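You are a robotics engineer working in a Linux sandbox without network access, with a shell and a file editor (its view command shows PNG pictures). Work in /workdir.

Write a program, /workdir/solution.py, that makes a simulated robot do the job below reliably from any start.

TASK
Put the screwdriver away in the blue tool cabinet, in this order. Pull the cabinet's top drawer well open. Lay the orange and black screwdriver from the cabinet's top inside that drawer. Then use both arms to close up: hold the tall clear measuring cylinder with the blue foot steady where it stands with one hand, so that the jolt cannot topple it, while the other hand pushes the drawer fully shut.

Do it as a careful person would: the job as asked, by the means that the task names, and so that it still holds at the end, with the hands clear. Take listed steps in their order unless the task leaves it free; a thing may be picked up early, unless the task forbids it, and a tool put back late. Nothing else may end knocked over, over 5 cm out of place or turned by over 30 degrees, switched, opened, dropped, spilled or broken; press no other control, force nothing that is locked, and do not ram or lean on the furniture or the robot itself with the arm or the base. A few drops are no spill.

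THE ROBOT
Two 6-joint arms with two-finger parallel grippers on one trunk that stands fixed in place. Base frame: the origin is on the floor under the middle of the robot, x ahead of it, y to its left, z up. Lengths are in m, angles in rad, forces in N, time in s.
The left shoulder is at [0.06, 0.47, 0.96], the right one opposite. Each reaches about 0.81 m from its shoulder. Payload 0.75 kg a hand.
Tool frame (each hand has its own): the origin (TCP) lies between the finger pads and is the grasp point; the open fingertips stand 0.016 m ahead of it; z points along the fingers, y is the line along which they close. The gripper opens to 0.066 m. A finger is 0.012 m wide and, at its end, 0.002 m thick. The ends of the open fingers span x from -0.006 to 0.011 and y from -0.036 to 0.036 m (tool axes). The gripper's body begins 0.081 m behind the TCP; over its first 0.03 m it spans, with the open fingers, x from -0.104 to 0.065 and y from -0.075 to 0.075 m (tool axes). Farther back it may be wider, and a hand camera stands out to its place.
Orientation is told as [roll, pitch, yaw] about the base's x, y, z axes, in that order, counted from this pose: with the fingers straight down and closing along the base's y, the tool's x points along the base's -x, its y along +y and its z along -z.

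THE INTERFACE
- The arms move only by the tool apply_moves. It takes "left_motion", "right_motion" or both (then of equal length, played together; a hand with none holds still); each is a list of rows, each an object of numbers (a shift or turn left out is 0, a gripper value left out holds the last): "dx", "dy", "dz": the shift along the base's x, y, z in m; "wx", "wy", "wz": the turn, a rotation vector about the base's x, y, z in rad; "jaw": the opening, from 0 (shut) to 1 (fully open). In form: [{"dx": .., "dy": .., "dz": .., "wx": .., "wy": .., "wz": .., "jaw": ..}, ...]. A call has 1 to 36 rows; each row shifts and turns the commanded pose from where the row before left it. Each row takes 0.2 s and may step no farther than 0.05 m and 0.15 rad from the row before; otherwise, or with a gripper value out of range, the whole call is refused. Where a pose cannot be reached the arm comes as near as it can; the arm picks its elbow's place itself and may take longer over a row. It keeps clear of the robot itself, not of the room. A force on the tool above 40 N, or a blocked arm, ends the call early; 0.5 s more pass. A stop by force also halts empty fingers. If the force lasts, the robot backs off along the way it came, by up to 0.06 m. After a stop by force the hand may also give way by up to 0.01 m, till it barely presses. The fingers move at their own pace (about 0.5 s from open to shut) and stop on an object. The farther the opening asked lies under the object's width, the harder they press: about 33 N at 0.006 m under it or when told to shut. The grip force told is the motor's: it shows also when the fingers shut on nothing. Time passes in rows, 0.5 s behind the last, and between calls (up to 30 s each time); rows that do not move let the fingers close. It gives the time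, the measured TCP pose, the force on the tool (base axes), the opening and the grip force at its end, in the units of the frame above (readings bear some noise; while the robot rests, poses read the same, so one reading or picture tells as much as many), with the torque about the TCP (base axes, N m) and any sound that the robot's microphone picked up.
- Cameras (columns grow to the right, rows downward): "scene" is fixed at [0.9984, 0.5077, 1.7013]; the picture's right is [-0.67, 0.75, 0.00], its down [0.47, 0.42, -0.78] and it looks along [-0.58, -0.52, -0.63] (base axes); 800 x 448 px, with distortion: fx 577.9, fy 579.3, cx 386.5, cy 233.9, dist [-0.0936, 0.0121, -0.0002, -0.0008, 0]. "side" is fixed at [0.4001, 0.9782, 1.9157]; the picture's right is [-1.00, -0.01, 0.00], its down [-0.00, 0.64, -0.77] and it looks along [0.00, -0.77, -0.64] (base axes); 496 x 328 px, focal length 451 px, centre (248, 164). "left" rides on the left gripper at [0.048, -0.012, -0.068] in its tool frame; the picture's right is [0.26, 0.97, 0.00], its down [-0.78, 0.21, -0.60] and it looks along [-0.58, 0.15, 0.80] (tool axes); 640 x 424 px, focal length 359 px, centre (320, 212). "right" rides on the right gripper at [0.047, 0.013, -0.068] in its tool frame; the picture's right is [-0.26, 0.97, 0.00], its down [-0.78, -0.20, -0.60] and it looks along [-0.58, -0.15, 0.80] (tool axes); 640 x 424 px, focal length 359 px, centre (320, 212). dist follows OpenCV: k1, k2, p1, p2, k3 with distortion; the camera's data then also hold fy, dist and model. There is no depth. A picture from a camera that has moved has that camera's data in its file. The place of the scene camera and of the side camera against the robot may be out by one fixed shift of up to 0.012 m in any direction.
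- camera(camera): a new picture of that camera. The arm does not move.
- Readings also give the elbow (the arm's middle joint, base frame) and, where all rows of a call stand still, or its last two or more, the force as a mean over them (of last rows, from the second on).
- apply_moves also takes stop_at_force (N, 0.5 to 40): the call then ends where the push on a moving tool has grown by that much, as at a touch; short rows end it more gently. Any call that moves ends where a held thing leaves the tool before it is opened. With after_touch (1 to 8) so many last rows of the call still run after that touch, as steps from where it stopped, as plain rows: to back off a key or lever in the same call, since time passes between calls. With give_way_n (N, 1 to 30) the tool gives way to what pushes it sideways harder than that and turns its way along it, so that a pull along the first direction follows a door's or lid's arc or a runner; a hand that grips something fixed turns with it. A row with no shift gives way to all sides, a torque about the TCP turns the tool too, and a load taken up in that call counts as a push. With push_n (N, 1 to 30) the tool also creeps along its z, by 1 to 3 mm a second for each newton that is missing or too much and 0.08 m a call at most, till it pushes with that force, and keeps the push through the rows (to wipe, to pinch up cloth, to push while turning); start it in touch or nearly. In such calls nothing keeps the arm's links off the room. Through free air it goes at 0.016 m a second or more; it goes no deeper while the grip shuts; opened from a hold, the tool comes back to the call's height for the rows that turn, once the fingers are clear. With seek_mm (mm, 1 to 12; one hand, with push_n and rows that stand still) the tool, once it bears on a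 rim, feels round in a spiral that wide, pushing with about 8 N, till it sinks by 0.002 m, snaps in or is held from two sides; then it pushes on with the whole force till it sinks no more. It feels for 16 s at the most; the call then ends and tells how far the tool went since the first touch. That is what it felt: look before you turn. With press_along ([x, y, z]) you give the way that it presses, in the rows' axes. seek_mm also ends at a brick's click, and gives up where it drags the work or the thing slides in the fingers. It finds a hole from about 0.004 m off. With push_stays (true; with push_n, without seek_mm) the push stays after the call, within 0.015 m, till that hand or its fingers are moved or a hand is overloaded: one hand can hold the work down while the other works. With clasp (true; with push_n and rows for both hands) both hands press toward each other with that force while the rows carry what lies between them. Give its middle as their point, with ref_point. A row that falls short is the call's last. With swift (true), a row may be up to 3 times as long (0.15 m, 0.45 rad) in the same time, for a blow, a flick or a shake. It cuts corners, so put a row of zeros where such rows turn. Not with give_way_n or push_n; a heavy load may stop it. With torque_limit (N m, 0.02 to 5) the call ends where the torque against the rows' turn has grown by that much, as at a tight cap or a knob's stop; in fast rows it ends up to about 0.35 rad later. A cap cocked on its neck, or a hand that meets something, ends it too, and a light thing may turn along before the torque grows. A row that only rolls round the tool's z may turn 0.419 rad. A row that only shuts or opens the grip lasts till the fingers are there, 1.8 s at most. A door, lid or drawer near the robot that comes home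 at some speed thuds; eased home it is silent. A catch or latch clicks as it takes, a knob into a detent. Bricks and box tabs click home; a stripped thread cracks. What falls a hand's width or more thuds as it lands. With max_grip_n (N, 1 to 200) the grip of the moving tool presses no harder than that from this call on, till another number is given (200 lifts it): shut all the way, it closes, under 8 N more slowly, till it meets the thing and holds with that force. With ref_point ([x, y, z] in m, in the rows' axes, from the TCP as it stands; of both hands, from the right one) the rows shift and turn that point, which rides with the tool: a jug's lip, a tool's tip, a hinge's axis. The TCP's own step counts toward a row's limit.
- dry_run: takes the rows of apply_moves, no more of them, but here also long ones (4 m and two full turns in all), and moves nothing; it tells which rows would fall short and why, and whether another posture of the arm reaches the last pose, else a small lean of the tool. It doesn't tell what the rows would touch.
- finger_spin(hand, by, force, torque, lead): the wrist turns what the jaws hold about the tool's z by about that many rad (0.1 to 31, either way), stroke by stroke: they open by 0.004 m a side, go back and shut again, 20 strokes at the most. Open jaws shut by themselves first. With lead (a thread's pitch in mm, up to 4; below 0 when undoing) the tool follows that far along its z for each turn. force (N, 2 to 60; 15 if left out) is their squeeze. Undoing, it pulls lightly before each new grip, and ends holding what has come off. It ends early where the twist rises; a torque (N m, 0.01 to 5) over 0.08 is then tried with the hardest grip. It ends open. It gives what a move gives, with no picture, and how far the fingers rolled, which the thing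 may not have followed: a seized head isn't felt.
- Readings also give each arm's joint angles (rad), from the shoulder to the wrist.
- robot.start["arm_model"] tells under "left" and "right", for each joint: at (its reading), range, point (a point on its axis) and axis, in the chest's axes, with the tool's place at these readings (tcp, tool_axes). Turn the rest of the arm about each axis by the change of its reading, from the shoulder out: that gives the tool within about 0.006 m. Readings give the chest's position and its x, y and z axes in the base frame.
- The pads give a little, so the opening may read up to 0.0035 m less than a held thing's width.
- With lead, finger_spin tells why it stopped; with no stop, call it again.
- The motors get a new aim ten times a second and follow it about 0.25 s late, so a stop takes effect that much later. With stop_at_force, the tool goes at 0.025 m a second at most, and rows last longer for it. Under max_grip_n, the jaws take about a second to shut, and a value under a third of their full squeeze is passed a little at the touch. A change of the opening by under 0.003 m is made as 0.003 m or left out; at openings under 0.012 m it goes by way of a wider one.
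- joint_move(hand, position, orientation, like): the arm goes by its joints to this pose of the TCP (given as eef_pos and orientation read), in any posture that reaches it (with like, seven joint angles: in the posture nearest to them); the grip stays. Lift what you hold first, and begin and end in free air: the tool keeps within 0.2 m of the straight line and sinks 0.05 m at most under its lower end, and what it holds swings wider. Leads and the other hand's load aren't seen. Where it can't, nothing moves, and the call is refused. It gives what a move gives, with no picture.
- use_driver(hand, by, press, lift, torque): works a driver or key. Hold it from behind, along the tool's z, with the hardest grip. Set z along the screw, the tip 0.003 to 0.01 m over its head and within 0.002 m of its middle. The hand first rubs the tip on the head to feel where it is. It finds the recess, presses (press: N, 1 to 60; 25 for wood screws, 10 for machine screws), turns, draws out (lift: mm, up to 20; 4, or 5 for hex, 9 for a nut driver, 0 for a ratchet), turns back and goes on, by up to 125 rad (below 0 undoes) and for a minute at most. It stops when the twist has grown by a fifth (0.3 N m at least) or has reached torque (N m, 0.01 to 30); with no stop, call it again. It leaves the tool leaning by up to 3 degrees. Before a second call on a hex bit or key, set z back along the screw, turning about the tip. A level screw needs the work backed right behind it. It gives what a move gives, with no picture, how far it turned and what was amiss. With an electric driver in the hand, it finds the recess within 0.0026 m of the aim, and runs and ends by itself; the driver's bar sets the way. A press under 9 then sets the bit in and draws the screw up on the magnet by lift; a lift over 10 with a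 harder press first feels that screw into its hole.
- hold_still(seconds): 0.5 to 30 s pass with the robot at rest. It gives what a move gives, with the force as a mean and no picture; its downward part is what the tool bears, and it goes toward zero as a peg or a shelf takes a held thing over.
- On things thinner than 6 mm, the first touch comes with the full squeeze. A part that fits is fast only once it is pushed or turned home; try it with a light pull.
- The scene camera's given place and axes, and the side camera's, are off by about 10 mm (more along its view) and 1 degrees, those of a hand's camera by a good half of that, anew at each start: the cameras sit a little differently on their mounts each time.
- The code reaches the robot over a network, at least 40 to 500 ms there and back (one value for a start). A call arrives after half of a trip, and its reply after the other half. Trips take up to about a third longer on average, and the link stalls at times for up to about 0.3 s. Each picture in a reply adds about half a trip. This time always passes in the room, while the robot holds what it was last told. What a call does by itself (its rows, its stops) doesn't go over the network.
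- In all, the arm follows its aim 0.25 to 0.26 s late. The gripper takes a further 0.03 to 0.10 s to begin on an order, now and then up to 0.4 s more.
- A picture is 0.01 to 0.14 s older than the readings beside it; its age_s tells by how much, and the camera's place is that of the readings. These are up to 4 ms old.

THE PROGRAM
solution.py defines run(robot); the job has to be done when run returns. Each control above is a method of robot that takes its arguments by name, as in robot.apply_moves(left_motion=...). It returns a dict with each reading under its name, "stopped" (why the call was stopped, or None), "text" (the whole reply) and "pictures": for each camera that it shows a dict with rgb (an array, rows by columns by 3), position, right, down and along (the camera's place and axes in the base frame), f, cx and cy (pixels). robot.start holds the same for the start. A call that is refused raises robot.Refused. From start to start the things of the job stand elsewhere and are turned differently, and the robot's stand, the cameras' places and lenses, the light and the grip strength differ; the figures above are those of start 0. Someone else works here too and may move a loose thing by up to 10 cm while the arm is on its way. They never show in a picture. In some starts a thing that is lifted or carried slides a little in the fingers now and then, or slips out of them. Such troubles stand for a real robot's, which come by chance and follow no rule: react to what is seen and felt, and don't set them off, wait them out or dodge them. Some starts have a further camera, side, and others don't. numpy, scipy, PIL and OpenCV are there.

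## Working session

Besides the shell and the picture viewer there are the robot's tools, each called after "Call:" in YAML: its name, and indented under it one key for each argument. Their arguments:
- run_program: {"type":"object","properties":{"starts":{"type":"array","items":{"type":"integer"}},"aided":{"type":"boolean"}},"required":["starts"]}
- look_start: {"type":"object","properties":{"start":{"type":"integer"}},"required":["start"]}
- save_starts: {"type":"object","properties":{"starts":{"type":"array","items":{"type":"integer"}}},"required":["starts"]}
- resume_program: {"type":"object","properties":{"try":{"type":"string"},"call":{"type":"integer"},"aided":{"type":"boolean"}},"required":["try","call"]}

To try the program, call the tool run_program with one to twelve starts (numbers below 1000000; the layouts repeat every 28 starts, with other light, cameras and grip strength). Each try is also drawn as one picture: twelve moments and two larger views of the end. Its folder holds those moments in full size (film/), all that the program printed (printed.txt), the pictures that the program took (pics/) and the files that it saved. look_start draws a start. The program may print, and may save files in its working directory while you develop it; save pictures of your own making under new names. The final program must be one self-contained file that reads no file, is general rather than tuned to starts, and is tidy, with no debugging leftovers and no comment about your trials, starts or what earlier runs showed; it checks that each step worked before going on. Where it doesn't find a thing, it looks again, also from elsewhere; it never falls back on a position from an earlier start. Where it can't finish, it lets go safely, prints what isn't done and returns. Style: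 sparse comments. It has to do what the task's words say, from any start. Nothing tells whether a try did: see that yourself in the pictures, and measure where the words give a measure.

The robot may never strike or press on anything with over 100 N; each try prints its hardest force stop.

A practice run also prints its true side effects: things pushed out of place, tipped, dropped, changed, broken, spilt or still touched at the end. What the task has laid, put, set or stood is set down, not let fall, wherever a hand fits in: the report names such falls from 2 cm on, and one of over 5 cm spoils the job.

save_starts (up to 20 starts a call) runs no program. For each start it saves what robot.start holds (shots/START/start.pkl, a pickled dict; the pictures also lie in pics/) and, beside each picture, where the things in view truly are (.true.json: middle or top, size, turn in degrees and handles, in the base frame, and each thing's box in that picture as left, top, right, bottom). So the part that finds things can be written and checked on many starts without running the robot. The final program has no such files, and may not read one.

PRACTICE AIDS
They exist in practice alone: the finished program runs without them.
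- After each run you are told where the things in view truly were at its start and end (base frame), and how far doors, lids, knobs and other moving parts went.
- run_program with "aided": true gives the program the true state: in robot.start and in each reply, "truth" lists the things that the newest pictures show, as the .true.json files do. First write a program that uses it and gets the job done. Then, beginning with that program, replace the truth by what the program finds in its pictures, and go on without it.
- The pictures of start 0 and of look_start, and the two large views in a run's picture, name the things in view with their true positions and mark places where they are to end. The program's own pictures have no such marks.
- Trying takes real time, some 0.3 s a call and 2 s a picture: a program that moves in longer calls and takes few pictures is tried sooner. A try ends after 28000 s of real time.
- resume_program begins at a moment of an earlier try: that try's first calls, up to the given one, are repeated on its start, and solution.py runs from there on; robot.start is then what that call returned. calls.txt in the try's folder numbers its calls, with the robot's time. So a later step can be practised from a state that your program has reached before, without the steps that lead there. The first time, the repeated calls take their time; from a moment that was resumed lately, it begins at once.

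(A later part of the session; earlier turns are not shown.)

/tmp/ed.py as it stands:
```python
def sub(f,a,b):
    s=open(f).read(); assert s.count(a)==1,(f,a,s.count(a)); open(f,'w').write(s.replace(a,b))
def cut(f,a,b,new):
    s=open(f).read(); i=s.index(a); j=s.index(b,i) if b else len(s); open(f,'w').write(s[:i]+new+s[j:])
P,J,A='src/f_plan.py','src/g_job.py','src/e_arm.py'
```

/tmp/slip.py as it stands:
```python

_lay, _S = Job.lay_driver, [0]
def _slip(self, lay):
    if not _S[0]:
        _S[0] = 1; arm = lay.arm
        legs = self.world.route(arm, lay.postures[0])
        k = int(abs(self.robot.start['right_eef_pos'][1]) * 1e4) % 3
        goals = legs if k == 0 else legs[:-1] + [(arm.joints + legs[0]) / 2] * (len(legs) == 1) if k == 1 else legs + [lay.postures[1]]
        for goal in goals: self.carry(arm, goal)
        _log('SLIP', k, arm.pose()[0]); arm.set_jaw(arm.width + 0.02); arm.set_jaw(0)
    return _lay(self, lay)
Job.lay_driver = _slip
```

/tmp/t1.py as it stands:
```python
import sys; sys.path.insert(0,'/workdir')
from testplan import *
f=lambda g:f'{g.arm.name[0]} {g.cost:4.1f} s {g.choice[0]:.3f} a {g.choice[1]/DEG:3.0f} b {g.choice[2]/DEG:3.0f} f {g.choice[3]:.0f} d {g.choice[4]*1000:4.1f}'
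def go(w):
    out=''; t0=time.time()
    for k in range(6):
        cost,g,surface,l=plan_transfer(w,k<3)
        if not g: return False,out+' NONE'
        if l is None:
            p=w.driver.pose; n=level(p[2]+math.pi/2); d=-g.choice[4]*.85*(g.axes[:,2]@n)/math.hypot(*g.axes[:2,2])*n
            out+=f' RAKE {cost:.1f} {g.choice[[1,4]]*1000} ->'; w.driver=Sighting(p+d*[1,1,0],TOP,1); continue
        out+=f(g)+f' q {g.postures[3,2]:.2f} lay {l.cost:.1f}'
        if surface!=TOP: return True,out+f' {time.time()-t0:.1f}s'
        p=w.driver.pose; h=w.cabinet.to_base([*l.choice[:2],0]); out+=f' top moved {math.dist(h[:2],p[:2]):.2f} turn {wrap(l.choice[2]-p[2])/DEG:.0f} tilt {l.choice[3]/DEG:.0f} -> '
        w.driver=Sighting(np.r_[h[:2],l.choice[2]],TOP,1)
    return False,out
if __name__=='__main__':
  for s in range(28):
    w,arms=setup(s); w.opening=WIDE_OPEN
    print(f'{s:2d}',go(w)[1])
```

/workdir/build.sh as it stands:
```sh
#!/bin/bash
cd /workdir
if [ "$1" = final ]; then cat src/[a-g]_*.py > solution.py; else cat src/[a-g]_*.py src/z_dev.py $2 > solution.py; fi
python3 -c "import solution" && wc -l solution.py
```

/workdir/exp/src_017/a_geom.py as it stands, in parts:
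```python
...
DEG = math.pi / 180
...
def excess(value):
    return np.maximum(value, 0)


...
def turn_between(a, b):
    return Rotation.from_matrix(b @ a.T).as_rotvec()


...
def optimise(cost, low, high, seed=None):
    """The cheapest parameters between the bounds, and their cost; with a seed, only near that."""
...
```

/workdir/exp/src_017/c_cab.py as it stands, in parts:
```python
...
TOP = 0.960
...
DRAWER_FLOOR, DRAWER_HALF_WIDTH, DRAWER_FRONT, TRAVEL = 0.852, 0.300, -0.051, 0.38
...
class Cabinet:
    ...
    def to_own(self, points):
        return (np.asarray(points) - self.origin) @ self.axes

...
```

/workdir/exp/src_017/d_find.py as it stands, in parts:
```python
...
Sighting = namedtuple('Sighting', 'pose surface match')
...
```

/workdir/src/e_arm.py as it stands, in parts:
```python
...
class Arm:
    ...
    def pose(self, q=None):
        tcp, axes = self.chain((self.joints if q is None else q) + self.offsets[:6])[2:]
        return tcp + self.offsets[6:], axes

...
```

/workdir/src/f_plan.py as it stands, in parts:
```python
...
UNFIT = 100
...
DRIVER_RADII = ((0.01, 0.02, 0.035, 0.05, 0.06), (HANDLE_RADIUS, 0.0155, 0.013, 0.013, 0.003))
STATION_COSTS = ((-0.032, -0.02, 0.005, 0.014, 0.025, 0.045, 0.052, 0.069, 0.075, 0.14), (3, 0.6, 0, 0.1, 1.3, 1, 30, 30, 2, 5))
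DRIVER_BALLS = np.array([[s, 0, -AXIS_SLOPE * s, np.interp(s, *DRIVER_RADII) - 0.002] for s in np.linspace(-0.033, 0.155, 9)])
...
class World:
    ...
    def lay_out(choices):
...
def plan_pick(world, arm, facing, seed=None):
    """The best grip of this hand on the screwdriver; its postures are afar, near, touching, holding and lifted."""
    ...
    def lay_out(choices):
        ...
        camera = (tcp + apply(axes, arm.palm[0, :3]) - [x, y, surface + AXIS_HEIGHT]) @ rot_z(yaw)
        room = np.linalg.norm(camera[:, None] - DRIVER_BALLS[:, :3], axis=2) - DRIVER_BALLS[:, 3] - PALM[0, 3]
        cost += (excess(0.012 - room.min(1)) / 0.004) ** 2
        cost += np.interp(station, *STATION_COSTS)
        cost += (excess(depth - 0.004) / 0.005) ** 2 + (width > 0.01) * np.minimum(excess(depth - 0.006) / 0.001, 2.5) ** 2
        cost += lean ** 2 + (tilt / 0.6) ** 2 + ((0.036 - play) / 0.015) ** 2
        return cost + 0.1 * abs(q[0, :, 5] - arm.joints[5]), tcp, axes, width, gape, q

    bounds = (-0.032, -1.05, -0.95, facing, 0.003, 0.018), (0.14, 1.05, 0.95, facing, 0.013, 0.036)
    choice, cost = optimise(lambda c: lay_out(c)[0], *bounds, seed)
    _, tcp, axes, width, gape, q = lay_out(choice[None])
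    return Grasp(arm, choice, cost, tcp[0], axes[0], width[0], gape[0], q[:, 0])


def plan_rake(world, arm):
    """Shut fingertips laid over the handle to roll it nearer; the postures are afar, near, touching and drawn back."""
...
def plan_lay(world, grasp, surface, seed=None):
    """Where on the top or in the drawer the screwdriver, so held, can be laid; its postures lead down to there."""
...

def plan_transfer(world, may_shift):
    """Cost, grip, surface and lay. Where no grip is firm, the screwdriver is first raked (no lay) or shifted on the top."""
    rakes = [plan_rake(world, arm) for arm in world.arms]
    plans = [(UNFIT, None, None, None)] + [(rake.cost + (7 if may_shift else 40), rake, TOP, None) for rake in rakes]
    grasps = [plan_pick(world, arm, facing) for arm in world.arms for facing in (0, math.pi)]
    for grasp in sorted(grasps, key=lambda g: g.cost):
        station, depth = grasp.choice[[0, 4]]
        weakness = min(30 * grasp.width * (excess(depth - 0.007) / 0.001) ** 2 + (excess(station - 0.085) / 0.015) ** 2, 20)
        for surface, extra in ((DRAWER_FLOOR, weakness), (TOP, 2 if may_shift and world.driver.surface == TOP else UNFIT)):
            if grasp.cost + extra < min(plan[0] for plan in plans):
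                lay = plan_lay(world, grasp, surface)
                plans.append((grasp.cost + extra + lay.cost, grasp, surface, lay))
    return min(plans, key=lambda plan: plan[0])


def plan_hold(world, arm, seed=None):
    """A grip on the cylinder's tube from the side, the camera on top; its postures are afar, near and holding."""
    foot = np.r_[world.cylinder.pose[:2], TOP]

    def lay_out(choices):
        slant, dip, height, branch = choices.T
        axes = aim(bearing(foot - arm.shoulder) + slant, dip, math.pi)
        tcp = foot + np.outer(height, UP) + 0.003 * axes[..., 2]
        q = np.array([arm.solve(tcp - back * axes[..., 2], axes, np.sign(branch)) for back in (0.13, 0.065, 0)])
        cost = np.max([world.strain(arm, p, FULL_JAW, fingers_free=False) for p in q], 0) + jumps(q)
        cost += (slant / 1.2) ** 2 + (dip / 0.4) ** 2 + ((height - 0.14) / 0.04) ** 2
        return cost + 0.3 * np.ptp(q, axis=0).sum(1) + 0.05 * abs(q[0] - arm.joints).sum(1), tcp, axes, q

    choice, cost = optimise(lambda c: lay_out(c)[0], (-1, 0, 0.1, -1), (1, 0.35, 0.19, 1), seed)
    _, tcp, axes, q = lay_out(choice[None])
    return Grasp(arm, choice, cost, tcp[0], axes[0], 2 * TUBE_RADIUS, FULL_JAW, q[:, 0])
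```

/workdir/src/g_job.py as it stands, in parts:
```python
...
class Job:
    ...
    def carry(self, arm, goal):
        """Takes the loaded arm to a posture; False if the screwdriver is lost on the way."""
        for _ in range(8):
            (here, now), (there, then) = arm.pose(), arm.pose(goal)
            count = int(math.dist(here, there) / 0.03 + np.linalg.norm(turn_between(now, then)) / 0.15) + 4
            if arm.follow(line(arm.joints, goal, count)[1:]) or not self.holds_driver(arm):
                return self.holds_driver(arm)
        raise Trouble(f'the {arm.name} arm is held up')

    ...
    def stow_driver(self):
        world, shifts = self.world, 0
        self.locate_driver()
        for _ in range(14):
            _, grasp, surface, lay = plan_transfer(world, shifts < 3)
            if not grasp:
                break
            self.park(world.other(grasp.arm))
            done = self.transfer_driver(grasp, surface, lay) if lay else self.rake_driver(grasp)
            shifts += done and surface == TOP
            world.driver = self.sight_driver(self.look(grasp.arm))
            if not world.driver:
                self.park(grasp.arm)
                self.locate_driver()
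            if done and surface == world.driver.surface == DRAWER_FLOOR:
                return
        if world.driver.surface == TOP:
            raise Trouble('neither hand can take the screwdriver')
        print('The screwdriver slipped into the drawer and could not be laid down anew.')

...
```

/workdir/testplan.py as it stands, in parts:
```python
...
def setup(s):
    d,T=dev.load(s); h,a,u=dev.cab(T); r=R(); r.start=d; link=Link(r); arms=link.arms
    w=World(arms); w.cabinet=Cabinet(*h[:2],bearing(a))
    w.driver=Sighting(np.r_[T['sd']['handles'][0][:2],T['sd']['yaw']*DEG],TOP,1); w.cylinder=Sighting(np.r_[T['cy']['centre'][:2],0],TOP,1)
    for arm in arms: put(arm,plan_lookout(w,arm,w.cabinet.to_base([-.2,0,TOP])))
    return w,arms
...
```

```bash
cd /workdir && cat testplan.py | head -30; tail -2 runs/020_start236/log.txt; cat > /tmp/t30.py <<'EOF'
import sys; sys.path.insert(0,'/workdir'); sys.path.insert(0,'/tmp')
from t1 import *
w,arms=setup(236%28); w.opening=.308
w.cabinet=Cabinet(.521,.115,135.5*DEG)
w.driver=Sighting(np.array([.303,-.06,139.4*DEG]),DRAWER_FLOOR,1)
print(w.cabinet.to_own([.303,-.06,0]))
c,g,s,l=plan_transfer(w,True); print(f(g), g.choice)
for p in ([.301,-.059,139.1],[.298,-.065,137.],[.296,-.067,136.]):
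    w.driver=Sighting(np.array(p)*[1,1,DEG],DRAWER_FLOOR,1)
    g2=plan_pick(w,g.arm,g.choice[3],g.choice); print(w.cabinet.to_own([*p[:2],0]),f(g2), g2.choice, '|', f(plan_pick(w,g.arm,g.choice[3])))
EOF
python3 /tmp/t30.py
```

```text
import pickle,sys,time,glob
exec(''.join(open(f).read() for f in sorted(glob.glob('src/[a-f]_*.py'))))
import dev
np.set_printoptions(precision=2,suppress=True,linewidth=220)
class R: pass
def setup(s):
    d,T=dev.load(s); h,a,u=dev.cab(T); r=R(); r.start=d; link=Link(r); arms=link.arms
    w=World(arms); w.cabinet=Cabinet(*h[:2],bearing(a))
    w.driver=Sighting(np.r_[T['sd']['handles'][0][:2],T['sd']['yaw']*DEG],TOP,1); w.cylinder=Sighting(np.r_[T['cy']['centre'][:2],0],TOP,1)
    for arm in arms: put(arm,plan_lookout(w,arm,w.cabinet.to_base([-.2,0,TOP])))
    return w,arms
def put(arm,q): arm.link.readings[arm.name+'_joint angles']=np.insert(q*arm.signs,2,0)
if __name__=='__main__':
  for s in (map(int,sys.argv[1:]) if sys.argv[1:] else range(28)):
    w,arms=setup(s); t0=time.time()
    p=plan_pull(w,arms[0],FULL_JAW); w.opening=WIDE_OPEN
    g=min((plan_pick(w,a) for a in arms),key=lambda g:g.cost); l=plan_lay(w,g); h=plan_hold(w,arms[1]); c=g.choice
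    print(f'{s:2d} pull {p.cost:.1f} {p.choice[:3]} | {g.arm.name[0]} {g.cost:5.1f} s {c[0]:.3f} a {c[1]/DEG:3.0f} b {c[2]/DEG:3.0f} f {c[3]>0:d} d {c[4]*1000:4.1f} q3 {g.postures[:,2].min():.2f} gap {w.gaps(g.arm,g.postures,g.gape)[1].min():.3f} | lay {l.cost:.1f} {l.choice} | hold {h.cost:.1f} {h.choice[:3]} {time.time()-t0:.1f}')
    find_cylinder [ 0.54  -0.291] yaw 16.8 z 0.96 m 0.78
cabinet [0.521 0.115] 135.52 shut {'scene': np.float64(1.734723475976807e-17), 'side': np.float64(-0.010999999999999992)}
[0.03 0.28 0.  ]
l  4.3 s 0.075 a  -4 b  36 f 3 d  6.9 [ 0.08 -0.07  0.63  3.14  0.01  0.02]
[0.03 0.28 0.  ] l  4.4 s 0.075 a  -6 b  37 f 3 d  7.0 [ 0.08 -0.1   0.64  3.14  0.01  0.02] | l  4.4 s 0.075 a  -6 b  37 f 3 d  6.8
[0.03 0.28 0.  ] l 113.2 s 0.081 a  -6 b  43 f 3 d  7.5 [ 0.08 -0.11  0.75  3.14  0.01  0.02] | l  6.2 s 0.075 a  -2 b  39 f 3 d 10.1
[0.03 0.29 0.  ] l 117.5 s 0.080 a  -6 b  43 f 3 d  7.6 [ 0.08 -0.11  0.75  3.14  0.01  0.02] | l  7.4 s 0.075 a  -2 b  44 f 3 d 11.6
```

```bash
cd /workdir && cp -r src exp/src_020 && python3 - <<'EOF'
exec(open('/tmp/ed.py').read())
sub(P,'''    bounds = (-0.032, -1.05, -0.95, facing, 0.003, 0.018), (0.14, 1.05, 0.95, facing, 0.013, 0.036)
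    choice, cost = optimise(lambda c: lay_out(c)[0], *bounds, seed)
''','''    bounds = (-0.032, -1.05, -0.95, facing, 0.003, 0.018), (0.14, 1.05, 0.95, facing, 0.013, 0.036)
    choice, cost = optimise(lambda c: lay_out(c)[0], *bounds, seed)
    if seed is not None and cost >= UNFIT:
        leeway = np.outer([-1, 1], [0.008, 0.25, 0.25, 0, 0.01, 0])
        choice, cost = optimise(lambda c: lay_out(c)[0], *np.clip(seed + leeway, *bounds))
''')
sub(P,'0.025, 0.045, 0.052, 0.069','0.025, 0.04, 0.047, 0.069')
sub(J,'''        for _ in range(8):
            (here, now), (there, then) = arm.pose(), arm.pose(goal)
            count = int(math.dist(here, there) / 0.03 + np.linalg.norm(turn_between(now, then)) / 0.15) + 4
''','''        for stops in range(16):
            (here, now), (there, then) = arm.pose(), arm.pose(goal)
            count = int(math.dist(here, there) / 0.03 + np.linalg.norm(turn_between(now, then)) / 0.15) + (2 if stops else 4)
''')
EOF
python3 /tmp/t30.py; grep -l "STOP" runs/01[6-9]*/log.txt runs/020*/log.txt | while read f; do echo $f $(grep -c STOP $f); done | awk '$2>=3'
```

```text
[0.03 0.28 0.  ]
l  4.3 s 0.075 a  -4 b  36 f 3 d  6.9 [ 0.08 -0.07  0.63  3.14  0.01  0.02]
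[0.03 0.28 0.  ] l  4.4 s 0.075 a  -6 b  37 f 3 d  7.0 [ 0.08 -0.1   0.64  3.14  0.01  0.02] | l  4.4 s 0.075 a  -6 b  37 f 3 d  6.8
[0.03 0.28 0.  ] l  6.7 s 0.075 a  -2 b  46 f 3 d 11.0 [ 0.08 -0.04  0.81  3.14  0.01  0.02] | l  6.2 s 0.075 a  -2 b  39 f 3 d 10.1
[0.03 0.29 0.  ] l  7.9 s 0.075 a  -1 b  48 f 3 d 12.7 [ 0.08 -0.02  0.84  3.14  0.01  0.02] | l  7.4 s 0.075 a  -2 b  44 f 3 d 11.6
runs/017_start184/log.txt 4
runs/020_start240/log.txt 7
```

```bash
cd /workdir && grep -n -B6 -A8 STOP runs/020_start240/log.txt | cut -c1-170 | sed -n 1,60p
```

```text
71->> pick_driver
72- 51 t  77.3 apply l n 7 [0.6078, 0.1535, 0.9796] F [-26.9, 13.7, -6.1] w 0.066 0.1 
73-        miss [ 0.4  0.3 -1.1] deg 0.7 touch q [-0.45  0.74  0.79 -0.24  1.17 -1.79]
74- 52 t  78.8 apply l n 4 [0.6091, 0.1529, 0.9792] F [-16.8, 7.8, 1.5] w 0.0654 0.0 
75-        sink from 7.7 to 7.3
76- 53 t  81.6 apply l n 7 [0.6082, 0.153, 0.9746] F [1.9, 0.2, 7.8] w 0.0327 33.1 
77: 54 t  82.9 apply l n 5 [0.6012, 0.1551, 0.9807] F [-26.8, 13.0, -8.5] w 0.0327 32.9 STOP stopped in row 3 (left hand): the force on the tool passed its limit at 40 N 
78: 55 t  84.1 apply l n 5 [0.5963, 0.1568, 0.9882] F [-25.5, 12.0, -4.6] w 0.0327 32.6 STOP stopped in row 3 (left hand): the force on the tool passed its limit at 40 N 
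79: 56 t  85.5 apply l n 4 [0.5923, 0.159, 0.9907] F [-25.2, 12.2, -7.3] w 0.033 33.5 STOP stopped in row 3 (left hand): the force on the tool passed its limit at 40 N (t
80: 57 t  86.8 apply l n 4 [0.5883, 0.1621, 0.9967] F [-25.3, 12.5, -7.2] w 0.0333 32.6 STOP stopped in row 3 (left hand): the force on the tool passed its limit at 40 N 
81: 58 t  88.1 apply l n 4 [0.5839, 0.1669, 1.0018] F [-23.9, 11.3, -7.4] w 0.0333 32.8 STOP stopped in row 3 (left hand): the force on the tool passed its limit at 40 N 
82: 59 t  89.5 apply l n 4 [0.578, 0.1693, 1.0063] F [-22.7, 10.3, -6.6] w 0.0336 33.2 STOP stopped in row 3 (left hand): the force on the tool passed its limit at 40 N (
83: 60 t  90.9 apply l n 4 [0.577, 0.1722, 1.0091] F [-1.5, 1.2, 1.9] w 0.0336 33.1 STOP stopped in row 4 (left hand): the force on the tool passed its limit at 40 N (the
84- 61 t  92.5 apply l n 4 [0.5572, 0.1765, 1.0176] F [17.3, -6.8, 3.8] w 0.0336 33.5 
85-        carry miss [ 0.8 -0.9  7.3] dq [-0.    -0.007 -0.009 -0.003  0.001  0.009] q [-0.46  0.47  1.13 -0.26  1.1  -1.76]
86-<< pick_driver True
87- 62 t  94.8 apply l n 6 [0.5138, 0.1893, 1.0503] F [1.8, -1.6, -8.4] w 0.0336 32.6 
88-        carry miss [ -0.4  -1.9 -12.4] dq [-0.005  0.018  0.008  0.005 -0.001 -0.011] q [-0.46  0.4   1.11 -0.25  1.32 -1.57]
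89- 63 t  96.8 apply l n 6 [0.4709, 0.198, 1.0266] F [2.4, -2.3, 5.5] w 0.0336 32.7 
90-        carry miss [-0.6  3.4 -0.7] dq [ 0.004 -0.009  0.014  0.005 -0.004  0.001] q [-0.45  0.41  1.15 -0.34  1.51 -1.41]
91- 64 t  98.7 apply l n 5 [0.4523, 0.2062, 1.0154] F [-21.6, 10.0, -9.4] w 0.0336 33.1 
```

```bash
cd /workdir && python3 - <<'EOF'
exec(open('/tmp/ed.py').read())
cut(P,'def plan_transfer','def plan_hold','''def plan_transfer(world, may_shift, misses=()):
    """Cost, grip, surface and lay. Where no grip is firm, the screwdriver is first raked (no lay) or shifted on the top."""
    rakes = [plan_rake(world, arm) for arm in world.arms]
    plans = [(UNFIT, None, None, None)] + [(rake.cost + (7 if may_shift else 40), rake, TOP, None) for rake in rakes]
    grasps = [plan_pick(world, arm, facing) for arm in world.arms for facing in (0, math.pi)]
    for grasp in sorted(grasps, key=lambda g: g.cost):
        station, facing, depth = grasp.choice[[0, 3, 4]]
        cost = grasp.cost + 2 * excess(misses.count((grasp.arm, facing)) - 1)
        weakness = min(30 * grasp.width * (excess(depth - 0.007) / 0.001) ** 2 + (excess(station - 0.085) / 0.015) ** 2, 20)
        for surface, extra in ((DRAWER_FLOOR, weakness), (TOP, 2 if may_shift and world.driver.surface == TOP else UNFIT)):
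            if cost + extra < min(plan[0] for plan in plans):
                lay = plan_lay(world, grasp, surface)
                plans.append((cost + extra + lay.cost, grasp, surface, lay))
    return min(plans, key=lambda plan: plan[0])


''')
sub(J,'world, shifts = self.world, 0','world, shifts, misses = self.world, 0, []')
sub(J,'plan_transfer(world, shifts < 3)','plan_transfer(world, shifts < 3, misses)')
sub(J,'''            shifts += done and surface == TOP
''','''            shifts += done and surface == TOP
            if not done:
                misses.append((grasp.arm, grasp.choice[3]))
''')
EOF
./build.sh dev /tmp/slip.py && python3 /tmp/t1.py | cut -c1-230
```

```text
1574 solution.py
 0 r  0.9 s -0.016 a -20 b  -4 f 0 d  4.9 q 0.87 lay 0.2 2.0s
 1 r  0.7 s 0.005 a -16 b  17 f 3 d  5.3 q 1.49 lay 0.2 2.2s
 2 r  3.7 s 0.075 a   6 b -39 f 3 d  5.2 q 0.76 lay 1.2 2.5s
 3 r  2.1 s -0.020 a -37 b  14 f 3 d  4.9 q 0.66 lay 0.1 2.0s
 4 r  1.4 s 0.014 a  39 b  14 f 0 d  4.7 q 0.69 lay 0.5 2.5s
 5 r  0.3 s 0.005 a  26 b   5 f 3 d  4.9 q 0.84 lay 0.1 2.0s
 6 r  1.1 s 0.014 a  37 b -14 f 0 d  4.0 q 0.72 lay 0.2 1.9s
 7 r  1.3 s -0.005 a -27 b -11 f 0 d  6.1 q 0.63 lay 0.2 2.5s
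 8 r  0.5 s 0.005 a  37 b   1 f 3 d  4.0 q 0.82 lay 0.8 2.6s
 9 l  4.6 s 0.075 a   9 b  41 f 0 d  7.5 q 0.66 lay 0.2 2.4s
10 r  4.6 s 0.075 a -22 b -44 f 0 d  6.2 q 0.64 lay 0.3 2.1s
11 r  0.9 s 0.005 a  37 b  16 f 0 d  4.1 q 0.79 lay 0.2 1.7s
12 r  3.2 s 0.075 a  10 b -31 f 0 d  4.5 q 0.79 lay 1.1 2.2s
13 r  0.9 s 0.005 a  -1 b  21 f 3 d  6.1 q 0.87 lay 0.3 2.4s
14 r  4.2 s 0.075 a  33 b -39 f 0 d  3.5 q 0.65 lay 0.7 1.9s
15 r  0.5 s 0.005 a -36 b   3 f 0 d  4.6 q 0.77 lay 1.2 2.0s
16 l  0.7 s 0.005 a -27 b  17 f 3 d  4.3 q 0.81 lay 0.2 2.2s
17 l  1.0 s 0.005 a -35 b -19 f 3 d  4.2 q 0.80 lay 0.2 2.7s
18 r  0.2 s 0.005 a -21 b  -3 f 0 d  4.1 q 0.98 lay 0.1 2.5s
19 r  0.2 s 0.005 a -22 b  -1 f 0 d  3.4 q 0.96 lay 0.1 2.0s
20 r  0.2 s 0.005 a   6 b   8 f 3 d  3.9 q 1.16 lay 0.4 2.1s
21 r  0.3 s 0.005 a -26 b   1 f 0 d  4.2 q 0.84 lay 0.1 1.9s
22 r  1.1 s 0.008 a  10 b -18 f 0 d  5.5 q 0.71 lay 0.3 2.1s
23 r  0.4 s 0.005 a  19 b  12 f 0 d  3.6 q 0.99 lay 0.3 2.5s
24 r  3.5 s 0.075 a  38 b  -3 f 3 d  8.1 q 0.67 lay 0.6 1.9s
25 r  0.7 s -0.005 a -11 b  -4 f 0 d  4.9 q 0.99 lay 0.1 1.9s
26 r  4.0 s 0.075 a  -5 b -45 f 0 d  4.2 q 0.77 lay 1.6 2.3s
27 r  0.1 s 0.005 a  20 b  -0 f 3 d  4.0 q 0.97 lay 0.3 1.9s
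```

Call:
run_program:
  starts: [236,240,233,264,254,266]

```text
start 236: the program ran to its end; ended at 199 s after 159 calls; force stops 0; side effects: none; picture: runs/021_start236/film.png
truly, at the start (base frame, m): top tool cabinet drawer middle [0.637, -0.001, 0.872], slid to 0.0 (shut 0.0, open 0.375); cross screwdriver middle [0.617, -0.116, 0.975], turned 130.0 degrees; 250 ml measuring cylinder middle [0.537, -0.294, 1.09], turned 49.0 degrees
truly, at the end (base frame, m): top tool cabinet drawer middle [0.637, -0.001, 0.872], slid to -0.0 (shut 0.0, open 0.375); cross screwdriver middle [0.568, -0.106, 0.864], turned -178.0 degrees; 250 ml measuring cylinder middle [0.538, -0.295, 1.09], turned 49.0 degrees
truly, parts that move: top tool cabinet drawer slides from 0 (shut) to 375 (open) mm: 0 at the start, 0 to 310.7 on the way, -0 at the end; second tool cabinet drawer slides from 0 (shut) to 375 (open) mm: 0 at the start, 0 to 0 on the way, 0 at the end; third tool cabinet drawer slides from 0 (shut) to 375 (open) mm: 0 at the start, 0 to 0 on the way, 0 at the end; fourth tool cabinet drawer slides from 0 (shut) to 375 (open) mm: 0 at the start, 0 to 0 on the way, 0 at the end
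Done: the screwdriver lies in the shut top drawer, and the cylinder stands.

start 240: the program ran to its end; ended at 213 s after 143 calls; force stops 4, the hardest at 40 N; side effects: none; picture: runs/021_start240/film.png
truly, at the start (base frame, m): top tool cabinet drawer middle [0.637, 0.07, 0.872], slid to 0.0 (shut 0.0, open 0.375); cross screwdriver middle [0.61, 0.107, 0.975], turned -91.0 degrees; 250 ml measuring cylinder middle [0.572, -0.218, 1.09], turned -112.0 degrees
truly, at the end (base frame, m): top tool cabinet drawer middle [0.637, 0.07, 0.872], slid to -0.0 (shut 0.0, open 0.375); cross screwdriver middle [0.552, -0.059, 0.86], turned -171.0 degrees; 250 ml measuring cylinder middle [0.572, -0.218, 1.09], turned -111.0 degrees
truly, parts that move: top tool cabinet drawer slides from 0 (shut) to 375 (open) mm: 0 at the start, 0 to 311.9 on the way, -0 at the end; second tool cabinet drawer slides from 0 (shut) to 375 (open) mm: 0 at the start, 0 to 0 on the way, 0 at the end; third tool cabinet drawer slides from 0 (shut) to 375 (open) mm: 0 at the start, 0 to 0 on the way, 0 at the end; fourth tool cabinet drawer slides from 0 (shut) to 375 (open) mm: 0 at the start, 0 to 0 on the way, 0 at the end
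Done: the screwdriver lies in the shut top drawer, and the cylinder stands.

start 233: the program ran to its end; ended at 287 s after 204 calls; force stops 1, the hardest at 40 N; side effects: none; picture: runs/021_start233/film.png
truly, at the start (base frame, m): top tool cabinet drawer middle [0.708, -0.001, 0.872], slid to 0.0 (shut 0.0, open 0.375); cross screwdriver middle [0.612, 0.03, 0.975], turned -140.0 degrees; 250 ml measuring cylinder middle [0.59, -0.146, 1.09], turned 133.0 degrees
truly, at the end (base frame, m): top tool cabinet drawer middle [0.708, -0.001, 0.872], slid to -0.0 (shut 0.0, open 0.375); cross screwdriver middle [0.581, -0.168, 0.865], turned -68.0 degrees; 250 ml measuring cylinder middle [0.577, -0.148, 1.09], turned 148.0 degrees
truly, parts that move: top tool cabinet drawer slides from 0 (shut) to 375 (open) mm: 0 at the start, 0 to 307.8 on the way, -0 at the end; second tool cabinet drawer slides from 0 (shut) to 375 (open) mm: 0 at the start, 0 to 0 on the way, 0 at the end; third tool cabinet drawer slides from 0 (shut) to 375 (open) mm: 0 at the start, 0 to 0 on the way, 0 at the end; fourth tool cabinet drawer slides from 0 (shut) to 375 (open) mm: 0 at the start, 0 to 0 on the way, 0 at the end
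Done: the screwdriver lies in the shut top drawer, and the cylinder stands.

start 264: the program ran to its end; ended at 228 s after 148 calls; force stops 0; side effects: none; picture: runs/021_start264/film.png
truly, at the start (base frame, m): top tool cabinet drawer middle [0.637, -0.001, 0.872], slid to 0.0 (shut 0.0, open 0.375); cross screwdriver middle [0.617, -0.116, 0.975], turned 130.0 degrees; 250 ml measuring cylinder middle [0.537, -0.294, 1.09], turned 49.0 degrees
truly, at the end (base frame, m): top tool cabinet drawer middle [0.637, -0.001, 0.872], slid to -0.0 (shut 0.0, open 0.375); cross screwdriver middle [0.544, -0.082, 0.86], turned -149.0 degrees; 250 ml measuring cylinder middle [0.536, -0.291, 1.09], turned 49.0 degrees
truly, parts that move: top tool cabinet drawer slides from 0 (shut) to 375 (open) mm: 0 at the start, 0 to 309.5 on the way, -0 at the end; second tool cabinet drawer slides from 0 (shut) to 375 (open) mm: 0 at the start, 0 to 0 on the way, 0 at the end; third tool cabinet drawer slides from 0 (shut) to 375 (open) mm: 0 at the start, 0 to 0 on the way, 0 at the end; fourth tool cabinet drawer slides from 0 (shut) to 375 (open) mm: 0 at the start, 0 to 0 on the way, 0 at the end
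Done: the screwdriver lies in the shut top drawer, and the cylinder stands.

start 254: the program ran to its end; ended at 225 s after 149 calls; force stops 0; side effects: none; picture: runs/021_start254/film.png
truly, at the start (base frame, m): top tool cabinet drawer middle [0.637, -0.001, 0.872], slid to 0.0 (shut 0.0, open 0.375); cross screwdriver middle [0.624, -0.068, 0.975], turned 139.0 degrees; 250 ml measuring cylinder middle [0.544, -0.318, 1.09], turned -119.0 degrees
truly, at the end (base frame, m): top tool cabinet drawer middle [0.637, -0.001, 0.872], slid to -0.0 (shut 0.0, open 0.375); cross screwdriver middle [0.557, -0.102, 0.86], turned -167.0 degrees; 250 ml measuring cylinder middle [0.545, -0.32, 1.09], turned -119.0 degrees
truly, parts that move: top tool cabinet drawer slides from 0 (shut) to 375 (open) mm: 0 at the start, 0 to 307.7 on the way, -0 at the end; second tool cabinet drawer slides from 0 (shut) to 375 (open) mm: 0 at the start, 0 to 0 on the way, 0 at the end; third tool cabinet drawer slides from 0 (shut) to 375 (open) mm: 0 at the start, 0 to 0 on the way, 0 at the end; fourth tool cabinet drawer slides from 0 (shut) to 375 (open) mm: 0 at the start, 0 to 0 on the way, 0 at the end
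Done: the screwdriver lies in the shut top drawer, and the cylinder stands.

start 266: the program ran to its end; ended at 192 s after 152 calls; force stops 0; side effects: none; picture: runs/021_start266/film.png
truly, at the start (base frame, m): top tool cabinet drawer middle [0.708, -0.072, 0.872], slid to 0.0 (shut 0.0, open 0.375); cross screwdriver middle [0.749, -0.207, 0.975], turned 153.0 degrees; 250 ml measuring cylinder middle [0.677, -0.385, 1.09], turned -17.0 degrees
truly, at the end (base frame, m): top tool cabinet drawer middle [0.708, -0.072, 0.872], slid to -0.0 (shut 0.0, open 0.375); cross screwdriver middle [0.607, -0.22, 0.865], turned 176.0 degrees; 250 ml measuring cylinder middle [0.676, -0.386, 1.09], turned -18.0 degrees
truly, parts that move: top tool cabinet drawer slides from 0 (shut) to 375 (open) mm: 0 at the start, 0 to 308 on the way, -0 at the end; second tool cabinet drawer slides from 0 (shut) to 375 (open) mm: 0 at the start, 0 to 0 on the way, 0 at the end; third tool cabinet drawer slides from 0 (shut) to 375 (open) mm: 0 at the start, 0 to 0 on the way, 0 at the end; fourth tool cabinet drawer slides from 0 (shut) to 375 (open) mm: 0 at the start, 0 to 0 on the way, 0 at the end
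Done: the screwdriver lies in the shut top drawer, and the cylinder stands.
```

```bash
cd /workdir && grep -n -E "SLIP|>> |<< |find_cyl|find_driver|STOP|plan_hold|HEARD" runs/021_start233/log.txt | cut -c1-170
```

```text
1:>> survey
2:    find_cylinder [ 0.582 -0.152] yaw 43.5 z 0.96 m 1.52
13:    find_cylinder [ 0.591 -0.148] yaw 43.2 z 0.96 m 2.99
14:<< survey None
15:>> open_drawer
47:    find_cylinder [ 0.59 -0.15] yaw 41.1 z 0.96 m 1.52
49:<< open_drawer None
50:    find_cylinder [ 0.591 -0.15 ] yaw 39.8 z 0.96 m 1.52
51:    find_driver [0.655 0.063] yaw -139.7 z 0.96 m 2.25
56:>> approach_driver
62:    find_cylinder [ 0.596 -0.153] yaw 42.0 z 0.96 m 0.90
63:    find_driver [0.656 0.065] yaw -140.6 z 0.96 m 2.04
67:    find_cylinder [ 0.592 -0.156] yaw 24.0 z 0.96 m 0.96
68:    find_driver [0.658 0.065] yaw -140.6 z 0.96 m 1.48
71:<< approach_driver left cost 4.6 [0.076 0.162 0.701 3.142 0.007 0.029] tcp [0.595 0.02  0.977]
73:>> pick_driver
78: 53 t  75.2 apply l n 4 [0.5949, 0.0206, 0.9791] F [9.5, -7.2, 3.9] w 0.024 0.1 STOP stopped in row 1 (left hand): the force on the tool passed its limit at 40 N (the 
82: 56 t  80.9 apply l n 6 [0.5418, 0.0683, 1.0025] F [0.0, 0.0, 1.1] w 0.0 20.1 STOP stopped in row 6 (left hand): the held thing left the tool; the commanded pose is no
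89:<< pick_driver False
91:    find_cylinder [ 0.595 -0.152] yaw -24.6 z 0.96 m 0.94
92:    find_driver [0.65  0.037] yaw -169.8 z 0.96 m 1.13
97:>> approach_driver
103:    find_cylinder [ 0.595 -0.15 ] yaw 44.4 z 0.96 m 1.93
104:    find_driver [0.649 0.037] yaw -169.8 z 0.96 m 2.35
107:    find_cylinder [ 0.6   -0.154] yaw 40.3 z 0.96 m 1.32
108:    find_driver [0.649 0.033] yaw -172.4 z 0.96 m 1.83
111:<< approach_driver left cost 6.1 [0.075 0.53  0.378 0.    0.01  0.018] tcp [0.569 0.026 0.98 ]
113:>> pick_driver
119: 77 t 110.7 apply l n 6 [0.5196, 0.0736, 1.0117] F [-1.0, 0.7, 0.8] w 0.0 19.2 STOP stopped in row 6 (left hand): the held thing left the tool; the commanded pose is 
126:<< pick_driver False
127:    find_cylinder [ 0.598 -0.153] yaw -16.6 z 0.96 m 1.92
128:    find_driver [0.632 0.044] yaw -170.1 z 0.96 m 1.78
134:>> rake_driver
152:<< rake_driver True
154:    find_cylinder [ 0.579 -0.151] yaw -1.4 z 0.96 m 2.47
155:    find_driver [0.614 0.003] yaw -158.0 z 0.96 m 2.31
162:>> approach_driver
168:    find_cylinder [ 0.581 -0.15 ] yaw -2.3 z 0.96 m 2.14
169:    find_driver [0.615 0.002] yaw -156.0 z 0.96 m 2.69
173:    find_cylinder [ 0.581 -0.149] yaw -1.8 z 0.96 m 1.40
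174:    find_driver [0.615 0.003] yaw -156.0 z 0.96 m 2.47
177:<< approach_driver right cost 3.9 [ 0.075  0.61  -0.024  3.142  0.008  0.028] tcp [ 0.543 -0.03   0.978]
179:>> pick_driver
187:<< pick_driver True
194:SLIP 0 [0.376 0.014 1.027]
195:118 t 170.1 apply r n 3 [0.3735, 0.0134, 1.0275] F [-8.4, -19.2, -6.2] w 0.0249 0.0  HEARD thud
197:>> lay_driver
205:<< lay_driver False
207:    find_cylinder [ 0.58  -0.151] yaw 56.3 z 0.96 m 2.09
208:    find_driver [ 0.435 -0.025] yaw 169.4 z 0.852 m 2.13
213:>> approach_driver
219:    find_cylinder [ 0.576 -0.148] yaw -4.0 z 0.96 m 1.55
220:    find_driver [ 0.436 -0.024] yaw 169.1 z 0.852 m 2.20
223:    find_cylinder [ 0.578 -0.152] yaw 0.5 z 0.96 m 1.28
224:    find_driver [ 0.437 -0.022] yaw 170.0 z 0.852 m 1.13
227:<< approach_driver right cost 0.5 [0.013 0.545 0.05  3.142 0.005 0.035] tcp [ 0.421 -0.019  0.87 ]
229:>> pick_driver
237:<< pick_driver True
238:>> lay_driver
256:<< lay_driver True
257:    find_cylinder [ 0.578 -0.152] yaw 60.6 z 0.96 m 1.51
258:    find_driver [0.342 0.098] yaw -72.9 z 0.852 m 2.39
259:>> close_up
261:    find_cylinder [ 0.578 -0.152] yaw 0.5 z 0.96 m 1.52
263:    find_cylinder [ 0.578 -0.152] yaw -2.0 z 0.96 m 1.52
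264:    find_cylinder [ 0.578 -0.152] yaw -2.0 z 0.96 m 1.52
265:    plan_hold left cost 239.8 [-0.157  0.045  0.122  0.985] tcp [ 0.579 -0.155  1.082]
267:    plan_hold right cost 1.2 [0.166 0.    0.14  0.339] tcp [ 0.58 -0.15  1.1 ]
270:>> hold_cylinder
272:    plan_hold right cost 1.2 [0.166 0.    0.14  0.86 ] tcp [ 0.58 -0.15  1.1 ]
277:    find_cylinder [ 0.581 -0.151] yaw -1.4 z 0.96 m 2.42
278:    find_cylinder [ 0.581 -0.151] yaw -1.4 z 0.96 m 2.42
279:    plan_hold right cost 1.0 [0.168 0.    0.14  0.862] tcp [ 0.583 -0.149  1.1  ]
283:    find_cylinder [ 0.581 -0.151] yaw -1.4 z 0.96 m 2.44
284:    find_cylinder [ 0.581 -0.151] yaw -1.4 z 0.96 m 2.44
285:    plan_hold right cost 1.0 [0.169 0.    0.14  0.828] tcp [ 0.583 -0.149  1.1  ]
292:<< hold_cylinder None
296:>> push_drawer
301:179 t 257.5 apply l n32 [0.5316, 0.0897, 0.9034] F [-13.0, 10.0, 5.3] w 0.01 0.1  HEARD click
317:<< push_drawer None
320:>> release_cylinder
324:<< release_cylinder None
325:<< close_up None
332:    find_cylinder [ 0.577 -0.152] yaw 59.8 z 0.96 m 1.52
333:    find_cylinder [ 0.577 -0.152] yaw 59.8 z 0.96 m 1.52
```

View /workdir/runs/021_start233/film.png

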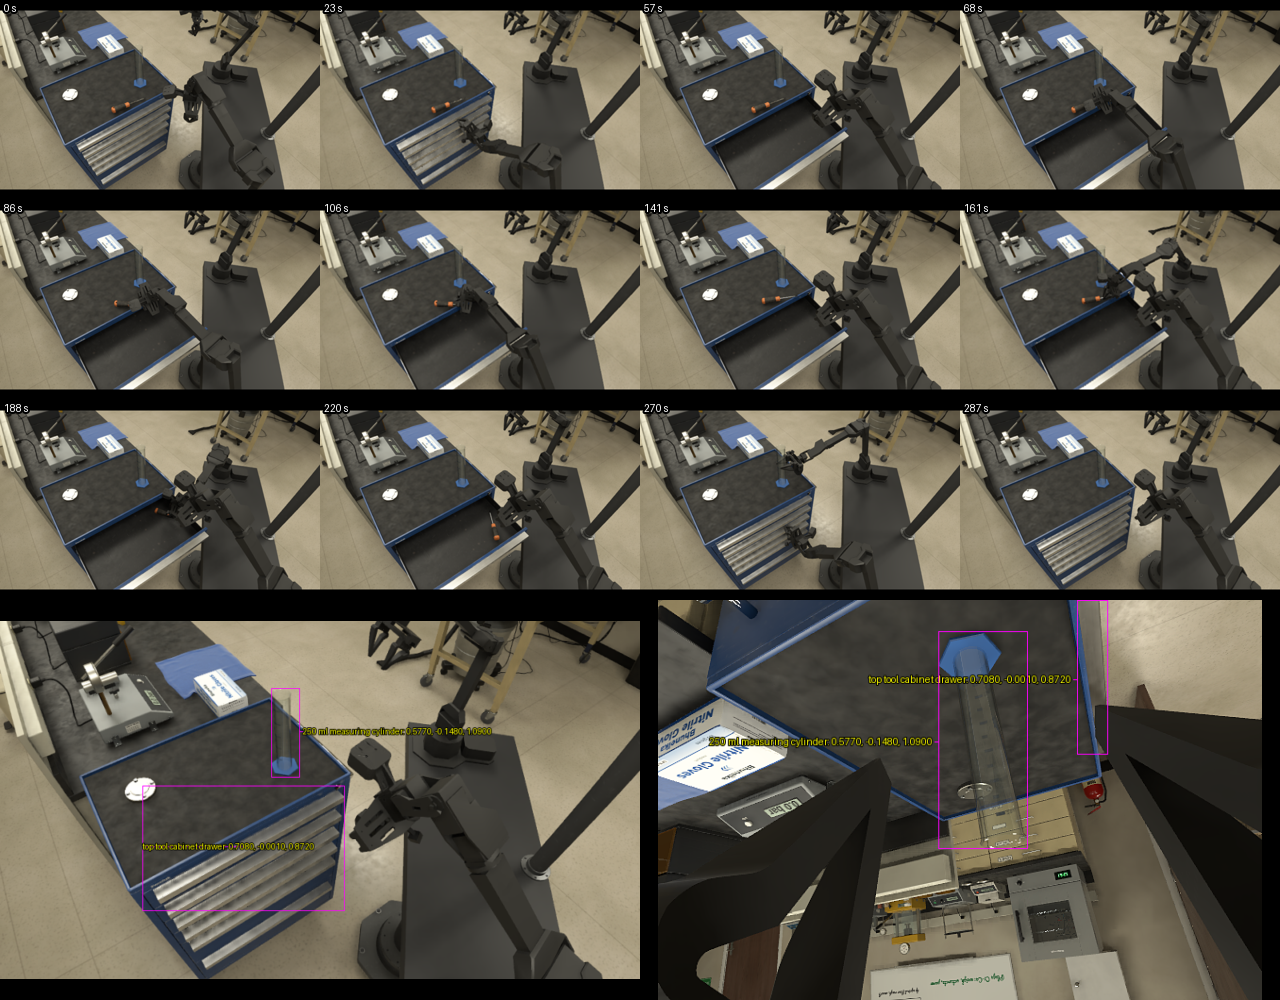

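```bash
cd /workdir && sed -n '73,89p;113,153p' runs/021_start233/log.txt | cut -c1-190; grep -c . runs/021_start233/calls.txt; ls runs/021_start233/film runs/021_start233/pics | tr '\n' ' '
```

```text
>> pick_driver
 51 t  72.7 apply l n 7 [0.5936, 0.0211, 0.9824] F [-27.4, 24.0, -5.8] w 0.0347 0.3 
        miss [1.1 1.4 1.9] deg 0.2 touch q [-0.72  0.9   0.56  0.08  1.   -1.48]
 52 t  74.2 apply l n 4 [0.5948, 0.0205, 0.9822] F [-17.0, 13.5, 3.4] w 0.034 0.1 
        sink from 13.1 to 11.8
 53 t  75.2 apply l n 4 [0.5949, 0.0206, 0.9791] F [9.5, -7.2, 3.9] w 0.024 0.1 STOP stopped in row 1 (left hand): the force on the tool passed its limit at 40 N (the readings are from after
 54 t  76.7 apply l n 4 [0.5954, 0.0208, 0.9787] F [-26.1, 23.6, 3.1] w 0.0237 0.0 
        sink from 11.4 to 11.2
 55 t  78.4 apply l n 5 [0.5956, 0.02, 0.9731] F [-2.9, 2.7, 7.4] w 0.005 27.0 
 56 t  80.9 apply l n 6 [0.5418, 0.0683, 1.0025] F [0.0, 0.0, 1.1] w 0.0 20.1 STOP stopped in row 6 (left hand): the held thing left the tool; the commanded pose is now the measured one
        carry miss [ 0.9  0.8 -7.4] dq [-0.     0.011  0.001  0.009  0.002 -0.013] q [-0.72  0.53  1.14  0.11  0.79 -1.52]
 57 t  83.2 apply l n 5 [0.5421, 0.0685, 1.0025] F [5.2, -4.0, 3.2] w 0.0349 0.0 
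 58 t  85.1 apply l n 6 [0.5316, 0.0752, 1.0433] F [-0.6, 1.4, -10.0] w 0.0349 0.1 
        miss [-0.4 -0.7 -4.4] deg 0.6  q [-0.72  0.48  1.09  0.1   0.91 -1.5 ]
 59 t  86.2 apply l n 2 [0.531, 0.0747, 1.0637] F [-17.2, 16.2, -9.4] w 0.0349 0.1 
        miss [-0.8 -0.5  0.8] deg 0.5  q [-0.72  0.48  1.02  0.09  0.97 -1.49]
<< pick_driver False
>> pick_driver
 74 t 104.5 apply l n 7 [0.5659, 0.0245, 0.9844] F [-25.6, 23.9, -3.6] w 0.0237 0.1 
        miss [-2.2 -1.8  4.6] deg 0.6 touch q [-0.79  0.84  0.63  0.26  1.08  2.07]
 75 t 106.0 apply l n 4 [0.5671, 0.0238, 0.9836] F [-1.3, 2.4, 8.8] w 0.0237 0.1 
        sink from 12.0 to 12.7
 76 t 108.0 apply l n 5 [0.5672, 0.0242, 0.9793] F [3.0, -4.8, 10.7] w 0.0053 27.2 
 77 t 110.7 apply l n 6 [0.5196, 0.0736, 1.0117] F [-1.0, 0.7, 0.8] w 0.0 19.2 STOP stopped in row 6 (left hand): the held thing left the tool; the commanded pose is now the measured one
        carry miss [ 0.3  0.6 -3.3] dq [-0.002  0.003  0.005  0.013 -0.002 -0.008] q [-0.79  0.5   1.14  0.32  0.92  2.01]
 78 t 112.6 apply l n 4 [0.5197, 0.0734, 1.0117] F [4.1, -4.5, 2.8] w 0.024 0.0 
 79 t 114.5 apply l n 6 [0.5076, 0.0762, 1.0531] F [-0.5, 1.7, -10.0] w 0.024 0.0 
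        miss [-1.1 -1.7 -4.8] deg 0.6  q [-0.8   0.46  1.08  0.3   1.03  2.05]
 80 t 115.6 apply l n 2 [0.5071, 0.076, 1.0752] F [-17.7, 19.5, -11.0] w 0.024 0.1 
        miss [-0.6 -0.4  2. ] deg 0.2  q [-0.81  0.47  0.99  0.28  1.11  2.07]
<< pick_driver False
    find_cylinder [ 0.598 -0.153] yaw -16.6 z 0.96 m 1.92
    find_driver [0.632 0.044] yaw -170.1 z 0.96 m 1.78
    plan_rake left cost 101.1 [ 0.012  0.025 -0.3    0.442  0.06 ] tcp [0.635 0.022 0.991]
    plan_rake right cost 9.7 [0.012 0.02  0.3   0.331 0.06 ] tcp [0.631 0.06  0.991]
    plan_lay left cost 183.1 [ 0.078 -0.04   3.334 -0.8  ] tcp [0.558 0.19  0.869]
    plan_lay left cost 122.5 [-0.085  0.063 -3.153  0.399] tcp [0.601 0.007 0.978]
 84 t 121.4 joint l n 0 [0.3473, 0.2587, 1.2659] F [11.3, -10.1, 14.7] w 0.024 0.0 
>> rake_driver
 85 t 123.1 apply r n 3 [0.3502, -0.2786, 1.2748] F [-0.4, 0.4, -0.9] w 0.0 20.3 
 86 t 124.7 joint r n 0 [0.4535, -0.0792, 1.2] F [-17.3, -13.7, -13.4] w 0.0 19.9 
 87 t 125.8 joint r n 0 [0.4671, -0.0015, 1.1627] F [-19.1, -16.6, -11.9] w 0.0 19.7 
 88 t 127.0 joint r n 0 [0.5889, 0.0062, 1.0625] F [-25.1, -16.4, -6.7] w 0.0 20.0 
 89 t 129.7 apply r n10 [0.6138, 0.0573, 1.0153] F [-23.8, -15.5, 1.1] w 0.0 20.4 
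        miss [-1.3  1.4 -0.9] deg 0.3  q [ 0.67  1.04  0.45  0.71  0.58 -0.85]
 90 t 131.0 apply r n 3 [0.6144, 0.0601, 0.9997] F [5.8, 3.8, 6.3] w 0.0 19.9 
        miss [-1.3  1.   1.5] deg 0.6 touch q [ 0.67  1.06  0.47  0.76  0.55 -0.92]
 91 t 132.5 apply r n 4 [0.6144, 0.061, 0.9991] F [-7.9, -3.6, 5.5] w 0.0 19.9 
        sink from 5.5 to 5.2
 92 t 134.9 apply r n 8 [0.5941, 0.0056, 1.0014] F [0.5, 0.4, -4.2] w 0.0 19.8 
        miss [ 3.2 -2.9  8.8] deg 0.9 touch q [ 0.65  0.91  0.56  0.38  0.88 -0.6 ]
 93 t 136.6 apply r n 5 [0.5757, -0.0091, 1.0481] F [29.3, 21.5, 5.6] w 0.0 20.0 
        miss [ 0.1 -0.4 -1.8] deg 0.6  q [ 0.65  0.77  0.65  0.36  0.93 -0.58]
 94 t 138.0 joint r n 0 [0.4952, -0.0188, 1.1218] F [22.7, 19.6, 9.4] w 0.0 19.6 
 95 t 139.5 joint r n 0 [0.401, -0.2056, 1.2337] F [13.0, 11.1, 15.4] w 0.0 19.9 
 96 t 140.6 joint r n 0 [0.3532, -0.2789, 1.2656] F [9.1, 6.9, 11.7] w 0.0 20.1 
<< rake_driver True
    error 099_right [ 2.2 -0.2  1.6] [ 3.1  0.9 -3.2] off [-1.1 -0.1 -0.1  1.6 -0.7  3.6] [ 0.1 -0.3 -0.3] left [ 0.2 -0.1 -0.   0.  -0.  -0. ]
204
runs/021_start233/film: 00_0s.png 01_23s.png 02_57s.png 03_68s.png 04_86s.png 05_106s.png 06_141s.png 07_161s.png 08_188s.png 09_220s.png 10_270s.png 11_287s.png  runs/021_start233/pics: 000_left.json 000_left.png 000_right.json 000_right.png 000_scene.json 000_scene.png 000_side.json 000_side.png 003_left.json 003_left.png 005_right.json 005_right.png 006_scene.json 006_scene.png 007_side.json 007_side.png 011_left.json 011_left.png 012_right.json 012_right.png 044_scene.json 044_scene.png 045_side.json 045_side.png 046_scene.json 046_scene.png 047_side.json 047_side.png 052_scene.json 052_scene.png 053_side.json 053_side.png 054_left.json 054_left.png 056_scene.json 056_scene.png 057_side.json 057_side.png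 058_left.json 058_left.png 072_scene.json 072_scene.png 073_side.json 073_side.png 074_left.json 074_left.png 079_scene.json 079_scene.png 080_side.json 080_side.png 081_left.json 081_left.png 083_scene.json 083_scene.png 084_side.json 084_side.png 085_left.json 085_left.png 096_scene.json 096_scene.png 097_side.json 097_side.png 098_left.json 098_left.png 115_scene.json 115_scene.png 116_side.json 116_side.png 117_right.json 117_right.png 122_scene.json 122_scene.png 123_side.json 123_side.png 124_right.json 124_right.png 126_scene.json 126_scene.png 127_side.json 127_side.png 128_right.json 128_right.png 145_scene.json 145_scene.png 146_side.json 146_side.png 147_right.json 147_right.png 151_scene.json 151_scene.png 152_side.json 152_side.png 153_right.json 153_right.png 155_scene.json 155_scene.png 156_side.json 156_side.png 157_right.json 157_right.png 174_scene.json 174_scene.png 175_side.json 175_side.png 176_right.json 176_right.png 178_scene.json 178_scene.png 179_side.json 179_side.png 180_scene.json 180_scene.png 181_side.json 181_side.png 186_scene.json 186_scene.png 187_side.json 187_side.png 188_right.json 188_right.png 190_scene.json 190_scene.png 191_side.json 191_side.png 192_right.json 192_right.png 218_scene.json 218_scene.png 219_side.json 219_side.png 229_scene.json 229_scene.png 230_side.json 230_side.png 
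```

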